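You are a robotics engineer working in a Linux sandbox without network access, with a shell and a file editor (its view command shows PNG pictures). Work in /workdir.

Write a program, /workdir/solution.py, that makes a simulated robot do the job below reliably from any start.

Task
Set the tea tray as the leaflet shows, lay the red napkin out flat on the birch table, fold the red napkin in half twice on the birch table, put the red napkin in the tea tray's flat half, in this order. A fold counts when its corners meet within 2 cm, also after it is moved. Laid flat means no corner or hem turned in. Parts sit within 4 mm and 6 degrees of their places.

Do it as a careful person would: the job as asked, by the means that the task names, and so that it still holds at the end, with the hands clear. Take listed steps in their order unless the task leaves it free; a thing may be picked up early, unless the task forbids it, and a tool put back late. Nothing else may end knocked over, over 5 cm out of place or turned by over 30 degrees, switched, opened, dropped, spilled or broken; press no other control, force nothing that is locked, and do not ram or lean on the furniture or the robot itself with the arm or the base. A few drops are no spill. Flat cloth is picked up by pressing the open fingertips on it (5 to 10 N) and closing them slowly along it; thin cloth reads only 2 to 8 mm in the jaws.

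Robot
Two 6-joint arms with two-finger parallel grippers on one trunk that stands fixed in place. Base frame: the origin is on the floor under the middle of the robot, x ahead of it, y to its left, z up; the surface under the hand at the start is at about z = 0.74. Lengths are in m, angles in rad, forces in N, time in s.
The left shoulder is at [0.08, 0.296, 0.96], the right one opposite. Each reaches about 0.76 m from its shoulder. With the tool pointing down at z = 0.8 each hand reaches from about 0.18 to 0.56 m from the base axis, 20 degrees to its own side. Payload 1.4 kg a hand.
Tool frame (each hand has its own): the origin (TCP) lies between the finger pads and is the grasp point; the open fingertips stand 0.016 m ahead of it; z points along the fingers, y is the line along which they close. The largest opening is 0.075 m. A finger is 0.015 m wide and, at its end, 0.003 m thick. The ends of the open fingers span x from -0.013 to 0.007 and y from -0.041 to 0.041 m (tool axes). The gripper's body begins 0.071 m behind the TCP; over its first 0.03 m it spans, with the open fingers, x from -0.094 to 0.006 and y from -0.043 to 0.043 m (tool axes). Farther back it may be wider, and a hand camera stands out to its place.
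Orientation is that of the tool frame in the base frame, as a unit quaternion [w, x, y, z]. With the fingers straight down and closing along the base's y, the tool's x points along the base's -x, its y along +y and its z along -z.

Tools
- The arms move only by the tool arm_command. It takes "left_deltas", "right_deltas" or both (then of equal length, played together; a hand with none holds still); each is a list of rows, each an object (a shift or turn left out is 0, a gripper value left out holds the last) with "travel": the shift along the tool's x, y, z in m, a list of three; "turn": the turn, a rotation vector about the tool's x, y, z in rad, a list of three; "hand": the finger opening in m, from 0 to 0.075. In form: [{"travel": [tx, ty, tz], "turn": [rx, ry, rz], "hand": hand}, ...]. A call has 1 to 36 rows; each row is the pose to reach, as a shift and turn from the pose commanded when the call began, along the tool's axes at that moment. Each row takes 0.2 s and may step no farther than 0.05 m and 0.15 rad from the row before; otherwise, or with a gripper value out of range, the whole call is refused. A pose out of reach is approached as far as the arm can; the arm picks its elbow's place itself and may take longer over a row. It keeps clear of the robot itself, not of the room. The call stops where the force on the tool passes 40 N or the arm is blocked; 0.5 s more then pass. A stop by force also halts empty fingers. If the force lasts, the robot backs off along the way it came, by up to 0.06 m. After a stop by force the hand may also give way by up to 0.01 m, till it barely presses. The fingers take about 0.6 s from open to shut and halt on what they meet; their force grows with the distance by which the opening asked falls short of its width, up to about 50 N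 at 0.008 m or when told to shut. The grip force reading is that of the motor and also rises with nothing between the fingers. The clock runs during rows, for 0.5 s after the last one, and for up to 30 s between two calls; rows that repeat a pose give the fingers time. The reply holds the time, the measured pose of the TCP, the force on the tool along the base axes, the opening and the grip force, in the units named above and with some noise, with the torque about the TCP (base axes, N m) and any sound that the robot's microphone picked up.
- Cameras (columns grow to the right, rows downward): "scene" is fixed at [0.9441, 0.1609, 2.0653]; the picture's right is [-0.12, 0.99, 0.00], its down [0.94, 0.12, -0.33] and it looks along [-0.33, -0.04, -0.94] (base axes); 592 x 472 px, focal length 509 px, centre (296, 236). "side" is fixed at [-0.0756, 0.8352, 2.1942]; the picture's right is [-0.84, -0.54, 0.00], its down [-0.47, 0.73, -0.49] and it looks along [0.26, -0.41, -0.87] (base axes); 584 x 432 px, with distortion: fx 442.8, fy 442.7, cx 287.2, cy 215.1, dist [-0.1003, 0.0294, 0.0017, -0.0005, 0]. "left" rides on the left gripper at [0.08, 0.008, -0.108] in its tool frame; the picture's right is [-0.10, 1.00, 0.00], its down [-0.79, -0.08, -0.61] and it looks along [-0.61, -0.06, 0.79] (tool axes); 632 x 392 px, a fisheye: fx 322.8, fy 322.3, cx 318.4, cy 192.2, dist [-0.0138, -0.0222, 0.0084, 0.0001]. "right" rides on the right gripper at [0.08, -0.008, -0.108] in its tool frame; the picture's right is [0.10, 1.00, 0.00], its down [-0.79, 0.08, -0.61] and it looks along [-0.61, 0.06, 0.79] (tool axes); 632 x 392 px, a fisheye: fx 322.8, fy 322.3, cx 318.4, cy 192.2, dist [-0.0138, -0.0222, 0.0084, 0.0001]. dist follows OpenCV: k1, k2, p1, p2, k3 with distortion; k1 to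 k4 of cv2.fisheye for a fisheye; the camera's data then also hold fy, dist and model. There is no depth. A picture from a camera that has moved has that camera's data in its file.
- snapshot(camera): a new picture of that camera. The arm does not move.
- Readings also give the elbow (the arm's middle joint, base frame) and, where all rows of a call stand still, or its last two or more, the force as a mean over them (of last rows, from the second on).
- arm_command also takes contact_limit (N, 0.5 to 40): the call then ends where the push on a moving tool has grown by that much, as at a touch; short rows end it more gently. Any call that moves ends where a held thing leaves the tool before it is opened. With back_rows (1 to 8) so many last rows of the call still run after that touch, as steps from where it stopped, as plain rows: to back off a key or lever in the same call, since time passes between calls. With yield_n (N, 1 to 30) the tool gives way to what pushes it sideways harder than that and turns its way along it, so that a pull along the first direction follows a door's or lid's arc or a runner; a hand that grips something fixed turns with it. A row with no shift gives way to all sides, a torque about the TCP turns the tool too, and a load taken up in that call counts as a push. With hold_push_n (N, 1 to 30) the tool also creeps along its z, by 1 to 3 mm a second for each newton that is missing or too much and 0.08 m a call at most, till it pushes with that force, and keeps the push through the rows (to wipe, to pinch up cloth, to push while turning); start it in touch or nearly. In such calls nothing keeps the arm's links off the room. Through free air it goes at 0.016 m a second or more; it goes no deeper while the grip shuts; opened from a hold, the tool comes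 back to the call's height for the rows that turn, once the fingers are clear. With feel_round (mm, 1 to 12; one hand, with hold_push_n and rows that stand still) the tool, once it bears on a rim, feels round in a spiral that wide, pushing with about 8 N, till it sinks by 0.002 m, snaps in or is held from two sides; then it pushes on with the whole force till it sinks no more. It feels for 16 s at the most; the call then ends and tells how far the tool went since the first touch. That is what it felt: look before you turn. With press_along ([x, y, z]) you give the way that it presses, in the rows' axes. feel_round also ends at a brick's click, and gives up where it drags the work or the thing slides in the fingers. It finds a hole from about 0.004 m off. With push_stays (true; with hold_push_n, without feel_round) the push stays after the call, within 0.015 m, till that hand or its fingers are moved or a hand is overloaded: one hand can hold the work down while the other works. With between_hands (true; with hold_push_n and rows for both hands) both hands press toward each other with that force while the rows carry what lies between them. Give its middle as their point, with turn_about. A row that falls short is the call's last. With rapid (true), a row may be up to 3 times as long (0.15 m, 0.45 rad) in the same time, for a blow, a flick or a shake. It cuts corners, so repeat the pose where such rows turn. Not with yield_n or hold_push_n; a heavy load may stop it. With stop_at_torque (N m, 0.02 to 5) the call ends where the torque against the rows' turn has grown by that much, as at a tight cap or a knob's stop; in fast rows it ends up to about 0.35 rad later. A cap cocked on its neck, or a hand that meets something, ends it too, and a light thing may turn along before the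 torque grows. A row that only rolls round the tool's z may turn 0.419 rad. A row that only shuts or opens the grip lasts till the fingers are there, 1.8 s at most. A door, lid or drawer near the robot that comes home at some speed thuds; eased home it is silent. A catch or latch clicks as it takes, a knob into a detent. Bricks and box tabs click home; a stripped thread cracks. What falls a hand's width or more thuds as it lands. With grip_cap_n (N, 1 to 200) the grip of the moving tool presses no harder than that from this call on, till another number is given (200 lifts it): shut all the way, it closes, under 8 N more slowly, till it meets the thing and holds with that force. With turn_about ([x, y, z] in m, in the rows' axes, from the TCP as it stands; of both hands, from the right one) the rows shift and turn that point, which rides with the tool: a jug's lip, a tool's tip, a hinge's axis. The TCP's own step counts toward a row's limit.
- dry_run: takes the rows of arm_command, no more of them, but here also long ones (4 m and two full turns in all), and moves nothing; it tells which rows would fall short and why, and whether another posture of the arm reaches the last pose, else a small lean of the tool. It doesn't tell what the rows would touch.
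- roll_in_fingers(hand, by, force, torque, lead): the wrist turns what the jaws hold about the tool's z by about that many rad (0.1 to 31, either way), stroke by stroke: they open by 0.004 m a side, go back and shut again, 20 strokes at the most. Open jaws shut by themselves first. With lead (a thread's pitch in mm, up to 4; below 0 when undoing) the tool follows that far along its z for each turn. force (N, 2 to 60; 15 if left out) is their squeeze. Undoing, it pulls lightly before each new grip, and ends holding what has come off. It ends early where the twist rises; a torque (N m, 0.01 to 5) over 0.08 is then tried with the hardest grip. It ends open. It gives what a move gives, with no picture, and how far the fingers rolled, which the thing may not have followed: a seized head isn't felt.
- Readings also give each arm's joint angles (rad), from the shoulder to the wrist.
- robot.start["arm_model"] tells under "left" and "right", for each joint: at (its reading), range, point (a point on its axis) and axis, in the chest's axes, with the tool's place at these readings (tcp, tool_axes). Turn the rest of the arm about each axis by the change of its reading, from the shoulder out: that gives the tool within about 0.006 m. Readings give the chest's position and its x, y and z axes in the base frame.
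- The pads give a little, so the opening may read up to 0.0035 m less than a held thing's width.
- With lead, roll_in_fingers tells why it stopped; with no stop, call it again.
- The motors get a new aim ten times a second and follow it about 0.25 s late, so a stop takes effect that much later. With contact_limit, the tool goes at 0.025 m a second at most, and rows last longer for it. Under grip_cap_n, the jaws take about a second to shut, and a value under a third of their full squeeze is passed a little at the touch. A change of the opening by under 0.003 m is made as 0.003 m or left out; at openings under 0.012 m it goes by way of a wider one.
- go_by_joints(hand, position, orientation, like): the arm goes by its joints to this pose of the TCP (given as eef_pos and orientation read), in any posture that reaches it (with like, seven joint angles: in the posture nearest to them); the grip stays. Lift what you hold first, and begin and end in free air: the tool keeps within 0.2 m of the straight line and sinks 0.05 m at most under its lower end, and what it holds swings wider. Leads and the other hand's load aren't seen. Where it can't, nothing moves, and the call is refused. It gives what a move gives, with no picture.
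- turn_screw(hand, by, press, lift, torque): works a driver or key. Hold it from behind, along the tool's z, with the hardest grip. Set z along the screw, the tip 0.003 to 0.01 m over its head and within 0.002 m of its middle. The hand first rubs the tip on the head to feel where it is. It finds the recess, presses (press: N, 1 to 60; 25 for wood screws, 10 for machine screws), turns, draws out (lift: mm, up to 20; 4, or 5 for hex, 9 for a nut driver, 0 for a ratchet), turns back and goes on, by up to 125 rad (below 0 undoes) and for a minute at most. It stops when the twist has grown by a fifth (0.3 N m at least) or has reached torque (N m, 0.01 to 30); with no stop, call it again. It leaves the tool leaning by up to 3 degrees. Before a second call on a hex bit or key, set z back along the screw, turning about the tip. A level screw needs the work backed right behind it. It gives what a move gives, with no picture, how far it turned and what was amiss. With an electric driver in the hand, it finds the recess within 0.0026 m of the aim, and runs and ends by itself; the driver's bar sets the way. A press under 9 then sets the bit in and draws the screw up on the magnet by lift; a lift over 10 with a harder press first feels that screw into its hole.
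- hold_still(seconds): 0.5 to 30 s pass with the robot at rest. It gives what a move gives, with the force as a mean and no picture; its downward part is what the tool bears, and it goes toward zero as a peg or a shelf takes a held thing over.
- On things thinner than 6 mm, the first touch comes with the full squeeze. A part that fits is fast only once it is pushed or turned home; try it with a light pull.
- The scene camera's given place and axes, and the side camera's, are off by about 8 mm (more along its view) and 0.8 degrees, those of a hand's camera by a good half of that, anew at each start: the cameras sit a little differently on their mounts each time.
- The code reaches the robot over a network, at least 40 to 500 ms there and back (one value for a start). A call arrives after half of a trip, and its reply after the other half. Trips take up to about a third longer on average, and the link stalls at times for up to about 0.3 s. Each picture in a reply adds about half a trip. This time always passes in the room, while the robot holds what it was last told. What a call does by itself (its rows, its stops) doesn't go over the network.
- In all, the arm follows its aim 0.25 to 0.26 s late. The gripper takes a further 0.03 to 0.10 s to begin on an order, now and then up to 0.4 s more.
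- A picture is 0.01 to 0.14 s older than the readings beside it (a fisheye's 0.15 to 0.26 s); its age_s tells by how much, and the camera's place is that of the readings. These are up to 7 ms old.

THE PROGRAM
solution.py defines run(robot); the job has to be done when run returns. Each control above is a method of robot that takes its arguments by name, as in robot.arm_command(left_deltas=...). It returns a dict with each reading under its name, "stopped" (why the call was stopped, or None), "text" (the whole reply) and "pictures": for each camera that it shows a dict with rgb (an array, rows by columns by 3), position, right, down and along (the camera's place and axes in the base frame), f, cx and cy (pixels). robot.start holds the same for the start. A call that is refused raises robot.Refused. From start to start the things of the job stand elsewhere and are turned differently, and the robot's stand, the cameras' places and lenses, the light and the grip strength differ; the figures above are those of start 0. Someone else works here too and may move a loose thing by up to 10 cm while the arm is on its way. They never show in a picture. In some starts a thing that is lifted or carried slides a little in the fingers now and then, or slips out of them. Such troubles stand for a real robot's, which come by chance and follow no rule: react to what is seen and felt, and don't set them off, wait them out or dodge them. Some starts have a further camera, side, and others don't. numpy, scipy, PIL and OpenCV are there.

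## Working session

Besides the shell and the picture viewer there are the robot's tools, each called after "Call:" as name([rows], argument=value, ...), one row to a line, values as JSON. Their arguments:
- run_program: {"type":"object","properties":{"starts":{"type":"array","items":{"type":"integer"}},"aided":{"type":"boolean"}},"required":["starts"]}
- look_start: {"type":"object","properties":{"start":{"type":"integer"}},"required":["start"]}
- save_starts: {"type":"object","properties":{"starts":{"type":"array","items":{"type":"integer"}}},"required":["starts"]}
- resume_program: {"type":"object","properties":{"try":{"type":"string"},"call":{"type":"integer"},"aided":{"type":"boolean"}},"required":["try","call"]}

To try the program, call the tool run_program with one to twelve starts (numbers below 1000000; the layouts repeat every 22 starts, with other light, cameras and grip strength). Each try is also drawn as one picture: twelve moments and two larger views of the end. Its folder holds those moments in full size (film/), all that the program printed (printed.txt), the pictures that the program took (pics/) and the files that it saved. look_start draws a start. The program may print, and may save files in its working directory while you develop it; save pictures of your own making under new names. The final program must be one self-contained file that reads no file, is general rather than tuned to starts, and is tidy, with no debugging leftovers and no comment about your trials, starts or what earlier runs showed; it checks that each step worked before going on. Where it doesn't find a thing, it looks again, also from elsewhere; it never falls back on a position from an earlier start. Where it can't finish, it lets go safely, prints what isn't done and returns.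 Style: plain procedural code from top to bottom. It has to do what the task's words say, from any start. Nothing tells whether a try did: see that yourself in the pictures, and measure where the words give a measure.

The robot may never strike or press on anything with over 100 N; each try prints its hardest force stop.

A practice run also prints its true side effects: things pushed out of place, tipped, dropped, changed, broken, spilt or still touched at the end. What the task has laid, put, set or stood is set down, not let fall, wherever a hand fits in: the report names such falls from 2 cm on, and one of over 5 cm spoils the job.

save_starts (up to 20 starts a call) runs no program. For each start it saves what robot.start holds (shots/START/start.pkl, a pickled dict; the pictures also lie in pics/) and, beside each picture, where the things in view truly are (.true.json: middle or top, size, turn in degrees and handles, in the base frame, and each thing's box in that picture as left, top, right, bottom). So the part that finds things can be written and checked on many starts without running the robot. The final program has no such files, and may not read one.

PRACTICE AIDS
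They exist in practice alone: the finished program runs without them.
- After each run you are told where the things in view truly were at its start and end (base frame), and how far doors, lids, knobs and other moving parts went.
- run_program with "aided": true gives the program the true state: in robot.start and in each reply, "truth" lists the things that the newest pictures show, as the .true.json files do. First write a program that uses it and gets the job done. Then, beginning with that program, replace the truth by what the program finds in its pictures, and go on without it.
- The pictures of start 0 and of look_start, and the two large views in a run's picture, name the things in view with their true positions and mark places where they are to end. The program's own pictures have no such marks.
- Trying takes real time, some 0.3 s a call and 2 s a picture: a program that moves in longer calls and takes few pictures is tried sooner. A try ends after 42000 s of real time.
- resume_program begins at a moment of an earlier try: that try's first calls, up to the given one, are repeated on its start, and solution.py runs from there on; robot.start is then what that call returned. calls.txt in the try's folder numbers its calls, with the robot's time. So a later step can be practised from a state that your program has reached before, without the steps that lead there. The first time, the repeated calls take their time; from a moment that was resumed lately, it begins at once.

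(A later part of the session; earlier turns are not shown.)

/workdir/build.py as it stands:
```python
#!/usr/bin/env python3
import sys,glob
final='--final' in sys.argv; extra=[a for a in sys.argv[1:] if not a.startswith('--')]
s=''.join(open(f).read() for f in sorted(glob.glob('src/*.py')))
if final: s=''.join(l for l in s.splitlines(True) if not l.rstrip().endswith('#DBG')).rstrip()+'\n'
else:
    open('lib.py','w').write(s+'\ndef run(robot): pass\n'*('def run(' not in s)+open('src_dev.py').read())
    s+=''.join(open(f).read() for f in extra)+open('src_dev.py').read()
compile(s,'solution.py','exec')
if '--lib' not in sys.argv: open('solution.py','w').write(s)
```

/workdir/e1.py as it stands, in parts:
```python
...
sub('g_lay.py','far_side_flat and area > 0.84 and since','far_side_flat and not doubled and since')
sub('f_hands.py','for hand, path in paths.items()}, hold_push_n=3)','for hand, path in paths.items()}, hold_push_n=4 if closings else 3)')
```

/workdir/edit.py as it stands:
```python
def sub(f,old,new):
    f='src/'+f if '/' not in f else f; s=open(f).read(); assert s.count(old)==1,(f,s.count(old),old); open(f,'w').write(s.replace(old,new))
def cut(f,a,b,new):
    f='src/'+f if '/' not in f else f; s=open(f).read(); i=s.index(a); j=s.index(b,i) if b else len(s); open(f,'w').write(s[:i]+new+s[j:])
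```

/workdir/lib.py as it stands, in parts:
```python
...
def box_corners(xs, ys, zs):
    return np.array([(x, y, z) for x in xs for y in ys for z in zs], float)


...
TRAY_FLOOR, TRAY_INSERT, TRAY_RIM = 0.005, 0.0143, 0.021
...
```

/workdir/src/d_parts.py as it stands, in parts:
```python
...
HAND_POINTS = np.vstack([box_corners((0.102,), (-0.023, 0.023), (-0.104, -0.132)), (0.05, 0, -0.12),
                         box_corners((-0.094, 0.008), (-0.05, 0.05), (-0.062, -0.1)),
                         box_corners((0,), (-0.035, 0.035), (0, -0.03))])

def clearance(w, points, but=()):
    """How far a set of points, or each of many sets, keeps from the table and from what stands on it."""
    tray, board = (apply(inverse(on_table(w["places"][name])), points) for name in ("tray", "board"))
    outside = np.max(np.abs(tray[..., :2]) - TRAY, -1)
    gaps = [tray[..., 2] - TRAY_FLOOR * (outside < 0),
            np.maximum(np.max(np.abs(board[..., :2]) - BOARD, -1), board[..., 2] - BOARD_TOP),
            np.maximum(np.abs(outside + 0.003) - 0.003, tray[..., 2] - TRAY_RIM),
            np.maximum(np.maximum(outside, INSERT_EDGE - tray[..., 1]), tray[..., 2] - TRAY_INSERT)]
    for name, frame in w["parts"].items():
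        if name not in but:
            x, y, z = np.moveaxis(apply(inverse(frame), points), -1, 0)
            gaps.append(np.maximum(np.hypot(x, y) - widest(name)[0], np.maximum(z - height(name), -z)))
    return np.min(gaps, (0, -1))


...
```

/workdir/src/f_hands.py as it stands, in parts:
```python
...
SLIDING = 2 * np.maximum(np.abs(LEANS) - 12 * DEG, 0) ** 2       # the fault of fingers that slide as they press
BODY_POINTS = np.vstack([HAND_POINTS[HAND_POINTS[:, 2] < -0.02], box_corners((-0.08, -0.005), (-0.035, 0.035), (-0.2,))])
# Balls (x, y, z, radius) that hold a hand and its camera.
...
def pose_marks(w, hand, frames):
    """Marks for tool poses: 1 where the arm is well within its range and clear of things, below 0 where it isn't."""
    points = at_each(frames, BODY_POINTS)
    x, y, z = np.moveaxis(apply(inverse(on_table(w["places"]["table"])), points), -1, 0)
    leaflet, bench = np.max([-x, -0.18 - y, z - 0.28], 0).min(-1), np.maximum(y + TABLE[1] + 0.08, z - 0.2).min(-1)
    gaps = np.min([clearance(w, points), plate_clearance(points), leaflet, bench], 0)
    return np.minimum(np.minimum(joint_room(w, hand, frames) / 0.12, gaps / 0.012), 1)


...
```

```bash
cd /workdir && ./build.py --lib && cat t134.py | head -30 && cat t95.py | head -40 && cat t166.py | head -40
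```

```text
# cache of flat states (the last one before the first successful fold-1 plan)
from dv import *
import sys,dv,os
C=pickle.load(open('flats2.pkl','rb')) if os.path.exists('flats2.pkl') else {}
for d in sum([sorted(glob.glob(f'runs/{r}*')) for r in sys.argv[1].split(',')],[]):
    run=d[5:]
    if run in C: continue
    lines=list(open(d+'/dbg.txt')); k=[i for i,l in enumerate(lines) if l.startswith('  fold ')]
    if not k: continue
    c=[int(l.split()[1]) for l in lines[:k[0]] if l.startswith('SHOT') and ' flat ' in l][-1]
    w=state(run,c); v=view_at(w,dv._L[run][0],c); o=napkin_outline(w,red_map(w,v)); dv._L.clear()
    w['reading']={k:x for k,x in w['reading'].items() if k!='pictures'}; w['robot']=None; C[run]=(w,o)
pickle.dump(C,open('flats2.pkl','wb'))
# t95.py RUNS : replan fold 1 on logged flat states, then fold 2 on the predicted crease
from dv import *
import sys,dv,lib,os,time
from multiprocessing import Pool
FL=pickle.load(open('flats2.pkl','rb'))
def flat_state(run): return FL.get(run,(None,None))
def chain2(w,m,R):
    if not R: return 'none'
    l,r=(tip_of(R[h][-1])[:2] for h in HANDS); across=bearing(l-r)-np.pi/2; middle=(l+r)/2+(SIDE/4-BITE)*toward(across)
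    line={"left": middle-(SIDE/4-.011)*toward(across),"right": middle+(SIDE/4-RIDGE_INSET)*toward(across)}
    m2,R2=plan_second_fold(w,line); D=describe(R); first=bearing(np.subtract(*(tip_of(R[h][0])[:2] for h in HANDS)))-np.pi/2
    tw=[int(wrapped((D[h][1][0]-D[h][0][0])*DEG-(across-first))/DEG) for h in 'lr']
    S=lambda x:str(x).replace(' ','').replace("'",'')
    return f"{m:.2f} {S(D)} tw{S(tw)} ac{across/DEG:.0f} M{S(np.round(table_coords(w,middle),2).tolist())} | {m2:.2f} "+(S(describe(R2)) if R2 else '')
def f(run):
    w,o=flat_state(run)
    if w is None: return
    c=four_corners(o); t=time.time(); m,R=plan_first_fold(w,side_middles(o)); t=time.time()-t
    return f"{run[9:]} {np.round(w['places']['table'][:2],2)} {np.round(table_coords(w,c.mean(0)),2)} {wrapped(bearing(sides_of(c)[0]),np.pi/2)/DEG:.0f} {t:.0f}s "+chain2(w,m,R)
if __name__=='__main__':
    runs=[os.path.basename(r) for a in sys.argv[1].split(',') for r in sorted(glob.glob(f'runs/{a}*'))]
    with Pool(2) as p:
        for o in p.imap(f,runs):
            if o: print(o,flush=True)
from dv import *
import time
from multiprocessing import Pool
C=pickle.load(open('halves.pkl','rb'))
def f(k):
    w,o=C[k]; line=middle_line(side_middles(o),creased_side(w,o),(HEM_INSET,RIDGE_INSET)); t=time.time(); m,R=plan_second_fold(w,line)
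    return f"{k[0][9:]} L{int(k[0][9:])%22} {time.time()-t:.1f}s {m:.2f} "+(str(describe(R)).replace(' ','').replace("'",'')+f" {route_mark(w,R):.1f} {np.round(table_coords(w,tip_of(R['left'][-1])[:2]),3)}" if R else '')
with Pool(2) as p: print(*p.map(f,[k for k in C if k[0][:3] in('145','143') or k[0][9:] in('402','405','406','411','413','396')]),sep='\n')
```

```bash
cd /workdir && time python3 t134.py 146 && time python3 t95.py 145,146 > /tmp/before95.txt; time python3 t166.py > /tmp/before166.txt; cut -c1-200 /tmp/before95.txt | head -30
```

```text
462 [0.63 0.17] [ 0.18 -0.28] 1 3s 1.89 {l:[(-89,10),(-150,40)],r:[(-269,20),(65,30)]} tw[0,35] ac-61 M[0.24,-0.25] | 0.38 {l:[(-61,40),(-90,41)],r:[(-241,40),(90,24)]}
463 [0.73 0.13] [ 0.17 -0.28] 2 2s 2.92 {l:[(-88,20),(-132,44)],r:[(-268,20),(30,40)]} tw[17,0] ac-60 M[0.13,-0.22] | 0.48 {l:[(-60,40),(-90,41)],r:[(-240,40),(90,24)]}
464 [0.64 0.18] [ 0.2  -0.27] 6 4s 2.15 {l:[(-84,10),(-150,36)],r:[(-264,20),(30,40)]} tw[0,0] ac-60 M[0.19,-0.34] | 0.30 {l:[(-60,44),(-90,45)],r:[(-60,35),(-90,20)]}
465 [0.64 0.12] [ 0.17 -0.28] 0 3s 1.44 {l:[(-90,0),(-150,36)],r:[(-270,0),(65,35)]} tw[0,35] ac-60 M[0.22,-0.22] | 0.38 {l:[(-60,40),(-90,41)],r:[(-240,40),(90,24)]}
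466 [0.74 0.12] [ 0.2  -0.27] 4 3s 1.92 {l:[(-87,30),(-132,39)],r:[(-267,10),(30,36)]} tw[18,0] ac-60 M[0.13,-0.19] | 0.48 {l:[(-60,40),(-90,41)],r:[(-240,40),(90,24)]}
467 [0.73 0.12] [ 0.16 -0.28] -0 3s 2.66 {l:[(-90,20),(-132,39)],r:[(90,10),(30,36)]} tw[18,0] ac-60 M[0.13,-0.22] | 0.48 {l:[(-60,40),(-90,41)],r:[(-240,40),(90,24)]}
468 [0.73 0.17] [ 0.2  -0.27] -7 2s 3.12 {l:[(84,20),(30,36)],r:[(84,10),(30,36)]} tw[0,0] ac-60 M[0.16,-0.25] | 0.48 {l:[(-60,40),(-90,41)],r:[(-240,40),(90,24)]}
469 [0.78 0.08] [ 0.2  -0.27] 1 1s none
470 [0.68 0.06] [ 0.17 -0.28] -3 3s 1.70 {l:[(-94,20),(-150,35)],r:[(86,0),(30,35)]} tw[0,0] ac-60 M[0.2,-0.19] | 0.46 {l:[(-60,40),(-90,41)],r:[(-240,40),(90,24)]}
471 [0.64 0.18] [ 0.2  -0.27] -2 5s 2.19 {l:[(-93,10),(-152,40)],r:[(87,20),(30,40)]} tw[-2,0] ac-60 M[0.21,-0.34] | 0.18 {l:[(-60,44),(-90,45)],r:[(-60,35),(-90,20)]}
472 [0.64 0.22] [ 0.2  -0.29] 8 5s 2.20 {l:[(-261,20),(30,36)],r:[(-261,20),(27,36)]} tw[0,-3] ac-60 M[0.22,-0.28] | 0.38 {l:[(-60,40),(-90,41)],r:[(-240,40),(90,24)]}
473 [0.74 0.11] [ 0.18 -0.27] -0 3s 2.03 {l:[(89,30),(30,36)],r:[(89,10),(30,36)]} tw[0,0] ac-60 M[0.13,-0.16] | 0.47 {l:[(-60,40),(-90,41)],r:[(-240,40),(90,24)]}
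474 [0.67 0.13] [ 0.19 -0.27] 1 4s 2.42 {l:[(-89,10),(-132,35)],r:[(-269,10),(30,36)]} tw[18,0] ac-60 M[0.2,-0.22] | 0.48 {l:[(-60,40),(-90,41)],r:[(-240,40),(90,24)]}
476 [0.68 0.22] [ 0.2  -0.27] 2 3s 3.11 {l:[(-267,10),(30,35)],r:[(-267,10),(30,36)]} tw[0,0] ac-60 M[0.2,-0.31] | 0.48 {l:[(-60,40),(-90,41)],r:[(-240,40),(90,24)]}
477 [0.64 0.12] [ 0.18 -0.3 ] 7 3s 1.89 {l:[(-83,0),(-150,40)],r:[(-263,10),(48,34)]} tw[0,17] ac-60 M[0.24,-0.22] | 0.13 {l:[(-60,35),(-90,36)],r:[(-240,40),(90,24)]}
478 [0.68 0.17] [ 0.2  -0.29] 9 3s 2.53 {l:[(-81,0),(-132,35)],r:[(-261,0),(48,35)]} tw[18,18] ac-60 M[0.2,-0.22] | 0.48 {l:[(-60,40),(-90,41)],r:[(-240,40),(90,24)]}
480 [0.64 0.12] [ 0.17 -0.28] 3 3s 1.62 {l:[(-86,0),(-150,40)],r:[(-266,10),(65,31)]} tw[0,35] ac-60 M[0.24,-0.22] | 0.14 {l:[(-60,40),(-90,41)],r:[(-240,35),(90,20)]}
482 [0.67 0.12] [ 0.18 -0.28] 4 4s 2.22 {l:[(-86,10),(-150,40)],r:[(-266,10),(30,36)]} tw[0,0] ac-60 M[0.23,-0.22] | 0.40 {l:[(-60,44),(-90,45)],r:[(-240,35),(90,20)]}
483 [0.68 0.17] [ 0.21 -0.27] 9 3s 2.53 {l:[(-82,0),(-132,34)],r:[(-262,10),(30,36)]} tw[17,0] ac-60 M[0.22,-0.25] | 0.40 {l:[(-60,44),(-90,45)],r:[(-240,35),(90,20)]}
490 [0.73 0.17] [ 0.19 -0.27] 9 2s 3.03 {l:[(-81,10),(-132,39)],r:[(-261,10),(30,36)]} tw[18,0] ac-60 M[0.15,-0.25] | 0.48 {l:[(-60,40),(-90,41)],r:[(-240,40),(90,24)]}
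492 [0.68 0.06] [ 0.18 -0.26] -5 4s 1.86 {l:[(84,30),(9,43)],r:[(84,20),(12,35)]} tw[-5,-2] ac-75 M[0.16,-0.16] | 0.46 {l:[(-75,40),(-90,41)],r:[(-255,40),(90,24)]}
real	0m1.962s
user	0m1.415s
sys	0m0.548s

real	0m40.750s
user	1m15.557s
sys	0m0.170s

real	0m10.636s
user	0m18.729s
sys	0m0.110s
```

```bash
cd /workdir && python3 - <<'E'
from edit import *
sub('d_parts.py','def clearance(w, points, but=()):','def clearance(w, points, but=(), rim=TRAY_RIM):')
sub('d_parts.py','- 0.003, tray[..., 2] - TRAY_RIM),','- 0.003, tray[..., 2] - rim),')
sub('f_hands.py','clearance(w, points), plate','clearance(w, points, rim=TRAY_RIM + 0.006), plate')
sub('f_hands.py','''BODY_POINTS = np.vstack([HAND_POINTS[HAND_POINTS[:, 2] < -0.02], box_corners((-0.08, -0.005), (-0.035, 0.035), (-0.2,))])''',
'''BODY_POINTS = np.vstack([HAND_POINTS[HAND_POINTS[:, 2] < -0.02], box_corners((-0.094,), (-0.017, 0.017), (-0.062,)),
                         box_corners((-0.08, -0.005), (-0.035, 0.035), (-0.2,))])''')
E
./build.py --lib; python3 t95.py 145,146 > /tmp/after95.txt; python3 t166.py > /tmp/after166.txt; diff <(sed 's/ [0-9.]*s / /' /tmp/before95.txt) <(sed 's/ [0-9.]*s / /' /tmp/after95.txt); diff <(sed 's/ [0-9.]*s / /' /tmp/before166.txt) <(sed 's/ [0-9.]*s / /' /tmp/after166.txt)
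```

```text
9c9
< 470 [0.68 0.06] [ 0.17 -0.28] -3 1.70 {l:[(-94,20),(-150,35)],r:[(86,0),(30,35)]} tw[0,0] ac-60 M[0.2,-0.19] | 0.46 {l:[(-60,40),(-90,41)],r:[(-240,40),(90,24)]}
---
> 470 [0.68 0.06] [ 0.17 -0.28] -3 1.66 {l:[(-94,30),(-135,40)],r:[(86,20),(27,38)]} tw[0,-17] ac-45 M[0.15,-0.25] | 0.24 {l:[(-45,48),(-90,49)],r:[(-45,30),(-90,16)]}
12c12
< 465 L3 0.38 {l:[(-61,40),(-90,41)],r:[(-241,40),(90,24)]} 0.8 [ 0.15  -0.163]
---
> 465 L3 0.38 {l:[(-61,40),(-90,41)],r:[(-241,40),(90,24)]} 0.6 [ 0.15  -0.163]
```

```bash
cd /workdir && cat src/h_fold.py
```

```text
# ---------------------------------------------------------------- folding

BITE = 0.018                               # a pleat reaches this far up between the fingers
HANG = SIDE / 2 - BITE                     # how far the hems hang below the fingertips
HEM_INSET = 0.011                          # a fold's crease is pinched this far from its end
RIDGE = 0.061                              # for the second fold, the first crease's middle is lifted this high
DRAG = 0.016                               # and drawn this far away from the hems;
RIDGE_INSET = 0.039                        # the ridge is taken this far from them,
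RIDGE_OPENING = 0.068                      # from this opening,
RIDGE_SLOPE = 18 * DEG                     # where it falls by this much
RIDGE_BITE = 0.038                         # and reaches this far up between the fingers
TWO_LAYERS = 0.0017                        # a pleat of two layers reads thicker than this,
TWO_PLEATS = 0.0029                        # two such pleats side by side thicker than this,
WHOLE_RIDGE = 0.0023                       # their ridge thicker than this,
JAMMED = 0.005                             # and one whose top stands crosswise in the fingers thicker than this
SPREAD = 0.006                             # the hands part by this much to keep the ridge taut


def lifted_to(far, early=0):
    """Steps that lift cloth by its crease and carry it to `far` from where it is to end; it has come the share `early`
    of that way as it leaves the table."""
    shares, rises = (0, early, 0.25, 0.5, 0.75, 1), (0.4, 0.8, 1, 1, 1, 1)
    return [(share, share * far, rise * (HANG + 0.035)) for share, rise in zip(shares, rises)]


def first_fold_places(w):
    """Ways to lay the first fold: the crease is drawn toward the robot's left, and some way on so that no hem stays
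    rolled under. Each is (worth, the crease's middle, the direction across it, steps)."""
    descent = np.array([(1, 1, 1), (1, 0.76, 0.84), (1, 0.5, 0.58), (1, 0.25, 0.28), (1, 0.09, 0.06), (1, 0, 0)])
    places = []
    for ahead, aside, across in grid((0.08, 0.02), (0.09, 0.03), (15 * DEG, 15 * DEG)) + (0.16, -0.25, -60 * DEG):
        middle = table_spot(w, ahead, aside)
        things, edges = free_room(w, rim_of(middle + 0.04 * toward(across), across, (SIDE / 4 + 0.04, SIDE / 2)))
        if things > 0.005 and edges > -0.07:
            line = {"left": middle - (SIDE / 4 - 0.011) * toward(across),
                    "right": middle + (SIDE / 4 - RIDGE_INSET) * toward(across)}
            _, _, marks, faults = ridge_grips(w, line)
            worth = 1.5 * np.max(np.where(marks > 0, marks, -1) - faults)
            worth += 0.5 * aside - 5 * max(0, 0.025 - things) - 3 * max(0, 0.01 - edges)
            places += [(worth + 6 * far, middle - (SIDE / 4 - BITE) * toward(across), across,
                        lifted_to(far) + list(descent * (1, far, HANG))) for far in (0.2, 0.24)]
    return places


def crease_frame(middle, across, level=0.0, tip_over=0.0):
    """The frame of a held crease: x across it, y along it to the left hand; `tip_over` points the fingers back."""
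    return pose(np.r_[middle, TABLE_Z + level], rot(across * UP) @ rot((0, tip_over, 0)))


def frame_of(line):
    return crease_frame((line["left"] + line["right"]) / 2, bearing(line["left"] - line["right"]) - np.pi / 2)


def ridge_grips(w, line):
    """Each hand's ways to take the second crease, leaning away from the other; the right one then swings to bring the
    ridge level. Returns the poses that take it, those that hold it (in its frame), and each pair's mark and fault."""
    reach, taking, holding, faults = np.linalg.norm(line["left"] - line["right"]) / 2, {}, {}, []
    for hand, side, shares, spread in (("left", 1, [0], 0), ("right", -1, [1, 0.5, 0], SPREAD)):
        ways = [(lean * DEG, share, flip) for lean in (20, 25, 30, 35, 40, 44, 48) for share in shares for flip in (1, -1)]
        before, holding[hand] = (np.array([fingertips((0, side * (reach + held * spread)), -side * flip * np.pi / 2,
                                                      flip * (lean - held * share * RIDGE_SLOPE), -TABLE_Z)
                                           for lean, share, flip in ways]) for held in (0, 1))
        taking[hand] = frame_of(line) @ before
        faults.append([0.5 * abs(lean - 40 * DEG) + shares[0] - share for lean, share, _ in ways])
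    marks = [np.minimum.outer(*(pose_marks(w, hand, taking[hand]) for hand in HANDS)), apart_marks(w, taking),
             apart_marks(w, {hand: frame_of(line) @ holding[hand] for hand in HANDS})]
    return taking, holding, np.min(marks, 0), np.add.outer(*faults)


def second_fold_ways(w, first):
    """Ways to carry the second crease from its `first` frame: it is drawn up over the table's near edge, which sweeps
    all four layers back. Each is a worth and the frames on the way."""
    ways, start = [], bearing(first[:2, 0])
    for ahead, aside, across in grid((0.03, 0.015), (0.06, 0.03), (15 * DEG, 15 * DEG)) + (0.15, -0.24, 15 * DEG):
        crease = table_spot(w, ahead, aside)
        things, edges = free_room(w, rim_of(crease - (SIDE / 4 - BITE) * toward(across), across, (SIDE / 4, SIDE / 4)))
        behind = min(0.045 + SIDE / 4 * np.sin(across), table_spot(w, 0, aside)[0] - PLATE[0] - 0.022)
        far = (ahead + behind) / np.cos(across)
        if things > 0.01 and behind > 0.02 + SIDE / 4 * np.sin(across):
            worth = 2 * aside - across - 10 * max(0, 0.005 - edges) - 5 * max(0, 0.04 - things)
            corner = crease + turned((0.01, 0.055), across)
            worth += np.clip(taking_mark(w, {"left": corner}, across + 135 * DEG), -1.5, 0.4)
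            steps = lifted_to(far, 0.1) + [(1, far, HANG - 0.03), (1, far / 2 + 0.01, HANG / 2)]
            steps += [(1, 0.02, 0.028), (1, 0, 0.008)]
            for hanging, lying in np.array([(10, 10), (25, 10), (40, 10), (25, 25), (40, 25), (-5, -5)]) * DEG:
                frames = [crease_frame(first[:2, 3] + share * (crease - first[:2, 3]) - back * toward(across),
                                       start + share * wrapped(across - start), up,
                                       share * lying + back / far * (hanging - lying)) for share, back, up in steps]
                ways.append((worth - 0.5 * abs(lying - 10 * DEG) - 0.2 * abs(hanging - lying), np.array(frames)))
    return sorted(ways, key=lambda way: -way[0])


def middle_line(middles, first, inset):
    """The hands' spots on the line from the middle of a side to the middle of the opposite one."""
    left, right = middles[first], middles[first - 2]
    along = unit(left - right)
    return {"left": left - inset[0] * along, "right": right + inset[1] * along}


def trail_of(route):
    """The direction in which cloth trails at the end of a route."""
    return unit(tip_of(route[-2])[:2] - tip_of(route[-1])[:2])


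def lay_crease(w, routes, lag=0):
    """Lay a held crease down with both halves trailing, and let go."""
    carry(w, routes, 0.1, lag)
    w["trail"] = trail_of(routes["left"])
    shot(w, "laid", HANDS)  #DBG
    let_down(w, HANDS)
    withdraw(w, HANDS, 0.015)


def plan_first_fold(w, middles):
    """The best way to fold the napkin by two of its hems' middles, twisting it only if need be: a mark and the routes."""
    places, best = first_fold_places(w), (0, None)
    for stiffness, first in product((12, 3), range(4)):
        spots = middle_line(middles, first, (HEM_INSET, HEM_INSET))
        along, fault = spots["left"] - spots["right"], int(stiffness < 12)
        closing, reach = bearing(along) - np.pi / 2, np.linalg.norm(along) / 2
        choices = [(worth - fault, crease_spots(middle, across, reach), {hand: across for hand in HANDS},
                    wrapped(across - closing), toward(across), tipped(across, 35 * DEG), steps)
                   for worth, middle, across, steps in places if worth - fault + 1 > best[0]]
        plan = plan_carry(w, spots, {hand: closing for hand in HANDS}, choices, (30, 30, stiffness, 2))
        best = max(best, plan, key=lambda plan: plan[0])
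    return best


def make_handy(w, red, outline):
    """Slide and turn the flat napkin to where it is easiest to fold."""
    middle, square = table_spot(w, SIDE / 2 + 0.012, MIDDLE + 0.045), toward(np.arange(4) * np.pi / 2) * SIDE / 2
    angle = max(w["places"]["table"][2] + np.array([0, 8, 14]) * DEG,
                key=lambda angle: plan_first_fold(w, middle + turned(square, angle))[0])
    shift_napkin(w, red, outline, middle, wrapped(angle - bearing(sides_of(four_corners(outline))[0]), np.pi / 2))


def first_fold(w, red, outline):
    """Fold the flat napkin by the middles of two opposite hems. True if it was lifted."""
    for _ in range(3):
        mark, routes = plan_first_fold(w, side_middles(outline))
        print("  fold", round(mark, 2), routes and describe(routes))  #DBG
        if routes:
            taken = take_cloth(w, red, routes, 8, smooth=True, eased=True)
            if taken:
                lay_crease(w, routes, 0.012)
            return taken
        make_handy(w, red, outline)
        red, outline = see_napkin(w)
        if not is_flat(outline, True):
            break
    return False


def see_folded(w):
    """The map of the folded napkin and its outline, with the corners that hang over the table's near edge filled in."""
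    red, outline = see_napkin(w)
    seen = outline[table_coords(w, outline)[:, 0] > 0.006]
    corners = four_corners(seen)
    corners = np.roll(corners, -table_coords(w, corners)[:, 0].argmin(), 0)
    ahead = table_coords(w, corners)[:, 0]
    if len(seen) < len(outline) and (ahead[0] < -0.008 or ahead[1::2].min() < 0.014):
        for index in np.flatnonzero(ahead[1::2] < 0.014) * 2 + 1:
            side = corners[index] - corners[2]
            corners[index] = corners[2] + unit(side) * max(np.linalg.norm(side), SIDE / (1 + (np.linalg.norm(side) < 0.2)))
        corners[0] = corners[1] + corners[3] - corners[2]
        whole = evenly_spaced(corners[[0, 1, 2, 3, 0]])
        points = np.vstack([seen, whole[table_coords(w, whole)[:, 0] <= 0.006]])
        outline = evenly_spaced(points[np.argsort(bearing(points - points.mean(0)))])
    return red, outline


def creased_side(w, outline):
    """Which side of the folded napkin is the crease that the hands last held."""
    middles = side_middles(outline)
    return np.argmin(unit(middles - middles.mean(0)) @ w["trail"])


def plan_second_fold(w, line, least=0):
    """The best way to take the second crease at the hands' spots and to lay it down: a mark and the routes.

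    If there is none with marks over `least`, a tighter one is taken.
    """
    (taking, holding, grip_marks, faults), best = ridge_grips(w, line), (-np.inf, None)
    for worth, frames in second_fold_ways(w, frame_of(line)):
        if worth + 0.5 <= best[0]:
            break
        poses = {hand: frames @ holding[hand][:, None] for hand in HANDS}
        poses["right"][:, :-2, 2, 3] -= RIDGE_BITE - BITE
        poses["right"][:, -2:, :2, 3] -= (RIDGE_BITE - BITE) * unit(frames[-1, :2, 0])
        marks = [pose_marks(w, hand, poses[hand].reshape(-1, 4, 4)).reshape(-1, len(frames)).min(1) for hand in HANDS]
        marks = np.minimum(np.minimum.outer(*marks), grip_marks)
        worths = worth + np.where(marks > least, np.minimum(marks, 0.5) + 3 * np.minimum(marks, 0), -np.inf) - faults
        for step in range(len(frames)):
            if worths.max() > best[0]:
                worths[apart_marks(w, {hand: poses[hand][:, step] for hand in HANDS}) < -0.25] = -np.inf
        if worths.max() > best[0]:
            picks = np.unravel_index(worths.argmax(), worths.shape)
            best = (worths.max(), {hand: [taking[hand][pick], *poses[hand][pick]] for hand, pick in zip(HANDS, picks)})
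    return best if best[1] or least else plan_second_fold(w, line, -1)


def regrip(w, hand, by):
    """Loosen the fingers round a standing pleat, move them along it and shut them again."""
    set_grip(w, hand, 0.014)
    move(w, hand, shifted(aim(w, hand), by), speed=0.03, rest=1)
    for _ in range(2):
        set_grip(w, hand, 0, 1)
    print("  regrip", opening(w, hand))  #DBG


def close_on_ridge(w, ridge):
    """Shut the right hand on the ridge. If its top stands crosswise and keeps the fingers apart, so that the inner layer
    would drop out, shut them again from a slant, which tips it over."""
    tip, outward = tip_of(ridge), bearing(w["trail"]) + np.pi / 2
    for slant in np.array([0, 20, 35, 10]) * DEG:
        if slant:
            set_grip(w, "right", 0.04, 4)
        frame = pose(tip + 0.015 * slant * UP, rot(tipped(outward, slant))) @ shifted(ridge, -tip)
        move(w, "right", frame, speed=0.03, rest=2)
        for width in (0.022, 0.01, 0, 0):
            play(w, {"right": [frame]}, {"right": width})
        shot(w, "took", ["right"])  #DBG
        if opening(w, "right") < JAMMED:
            return


def take_ridge(w, left, right):
    """Lift the crease with the left hand and close the right one on the ridge; if it holds only one layer, draw the
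    ridge up farther and try again. `left` and `right` are the hands' poses on the flat cloth. True if it is held."""
    along = unit(tip_of(right) - tip_of(left))
    for more in (0, 0.012, 0.024):
        move(w, "left", shifted(left, (RIDGE + more / 3) * UP + (0.008 - DRAG - more) * along), speed=0.05, rest=2)
        shot(w, "ridge", ["right"])  #DBG
        ridge = shifted(right, 0.007 * UP - (0.008 + DRAG + more) * along)
        move(w, "right", shifted(ridge, 0.03 * UP + 0.01 * along), shifted(ridge, 0.004 * UP), speed=0.05)
        set_grip(w, "right", 0.045)
        settle(w, ["right"])
        close_on_ridge(w, ridge)
        if opening(w, "right") > WHOLE_RIDGE:
            return True
        if not has_cloth(w, "right"):
            break
        set_grip(w, "right", RIDGE_OPENING, 4)
        move(w, "right", shifted(ridge, 0.04 * UP + 0.02 * along), speed=0.05)
    return False


def put_crease_back(w, pressed, along):
    """Lower the lifted crease, far enough from the hems for the cloth to lie flat, and spread its pleat again."""
    withdraw(w, ["right"])
    frame, width = pressed["left"]
    unpinch(w, {"left": (shifted(frame, ((tip_of(aim(w, "left")) - tip_of(frame)) @ along - 0.016) * along), width)})
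    withdraw(w, ["left"])


def second_fold(w, red, outline, inset, choosy):
    """Fold the halved napkin across. Fingers pressed on its open side would take up the top layer only, so the left
    hand takes a pleat in the middle of the crease, `inset` from it, and lifts it; the right one takes the ridge that
    this raises in both layers. If `choosy`, a double pleat is let go again.

    True if the left hand closed on nothing.
    """
    line = middle_line(side_middles(outline), creased_side(w, outline), (inset, RIDGE_INSET))
    mark, routes = plan_second_fold(w, line)
    print("  fold", round(mark, 2), routes and describe(routes))  #DBG
    targets = routes and hover(w, {hand: route[0] for hand, route in routes.items()}, red, PINCH, True)
    if not targets:
        return False
    left, right = (targets[hand] for hand in HANDS)
    along = unit(tip_of(right) - tip_of(left))
    move(w, "right", shifted(right, 0.06 * UP + 0.03 * along), speed=0.08, grip=RIDGE_OPENING)
    pressed = pinch(w, {"left": left}, 9)
    for _ in range(2):
        if has_cloth(w, "left") and opening(w, "left") < TWO_LAYERS:
            regrip(w, "left", -0.007 * along - 0.001 * UP)
            left = shifted(left, -0.007 * along)
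    missed = not has_cloth(w, "left")
    if missed or opening(w, "left") > TWO_PLEATS and choosy:
        unpinch(w, pressed)
        withdraw(w, HANDS)
        return missed
    if take_ridge(w, left, right):
        spare = apart(left, targets["left"])[0]
        routes["left"] = [shifted(own, spare * unit(tip_of(own) - tip_of(other))) for own, other in zip(*routes.values())]
        lay_crease(w, routes)
    else:
        put_crease_back(w, pressed, along)
    return False


# ---------------------------------------------------------------- putting the napkin in the tray

CORNER_INSET = 0.018                       # the folded napkin is taken this far from its closed corner
INTO_TRAY = [(0, 0, 0.035), (0.3, 0.08, 0.07), (1, 0.27, 0.07), (1, 0.2, 0.07), (1, 0.1, 0.05), (1, 0.03, 0.02), (1, 0, 0)]


def tray_places(w, inward):
    """Ways to draw the folded napkin by its closed corner over the tray's near right corner into the flat half."""
    tray = w["places"]["tray"]
    trail, places = tray[2] - 135 * DEG, []
    for margin in (0.024, 0.031, 0.038, 0.044, 0.05, 0.056):
        corner = apply(on_table(tray), (TRAY_INSIDE[0] - margin, INSERT_EDGE - min(margin, 0.038), 0))[:2]
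        for tilt in np.array([0, 15, 23, 30, 36]) * DEG:
            places.append((-20 * margin - 0.3 * tilt, {"left": corner + CORNER_INSET * toward(trail)},
                           {"left": trail + np.pi / 2}, wrapped(trail - inward), toward(trail),
                           tipped(trail + np.pi / 2, tilt), INTO_TRAY))
    return places


def closed_corner(w, corners):
    """Which corner of the twice folded napkin is the middle of the cloth."""
    return np.argmin(unit(corners - corners.mean(0)) @ turned(w["trail"], np.pi / 4))


def plan_to_tray(w, corner, inward):
    """The best way to draw the napkin into the tray by a corner, taken askew only if need be: a mark and the route."""
    for strictness in (8, 2, 0.5):
        mark, routes = plan_carry(w, {"left": corner + CORNER_INSET * toward(inward)}, {"left": inward + np.pi / 2},
                                  tray_places(w, inward), (strictness, 0, 0.4 * strictness, 0.05), TRAY_FLOOR + 0.005, 0.3)
        if routes:
            break
    return mark, routes


def draw_into_tray(w, red, outline):
    """Squeeze the folded napkin's closed corner, which holds all four layers, and draw it into the tray."""
    corners = four_corners(outline)
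    closed = closed_corner(w, corners)
    mark, routes = plan_to_tray(w, corners[closed], bearing(corners[closed - 2] - corners[closed]))
    print("  to tray", round(mark, 2), routes and describe(routes))  #DBG
    if routes and take_cloth(w, red, routes, 5, OPEN, True):
        shot(w, "taken", ["left"])  #DBG
        carry(w, routes, 0.08)
        shot(w, "laid", ["left"])  #DBG
        withdraw(w, ["left"], 0.035)
```

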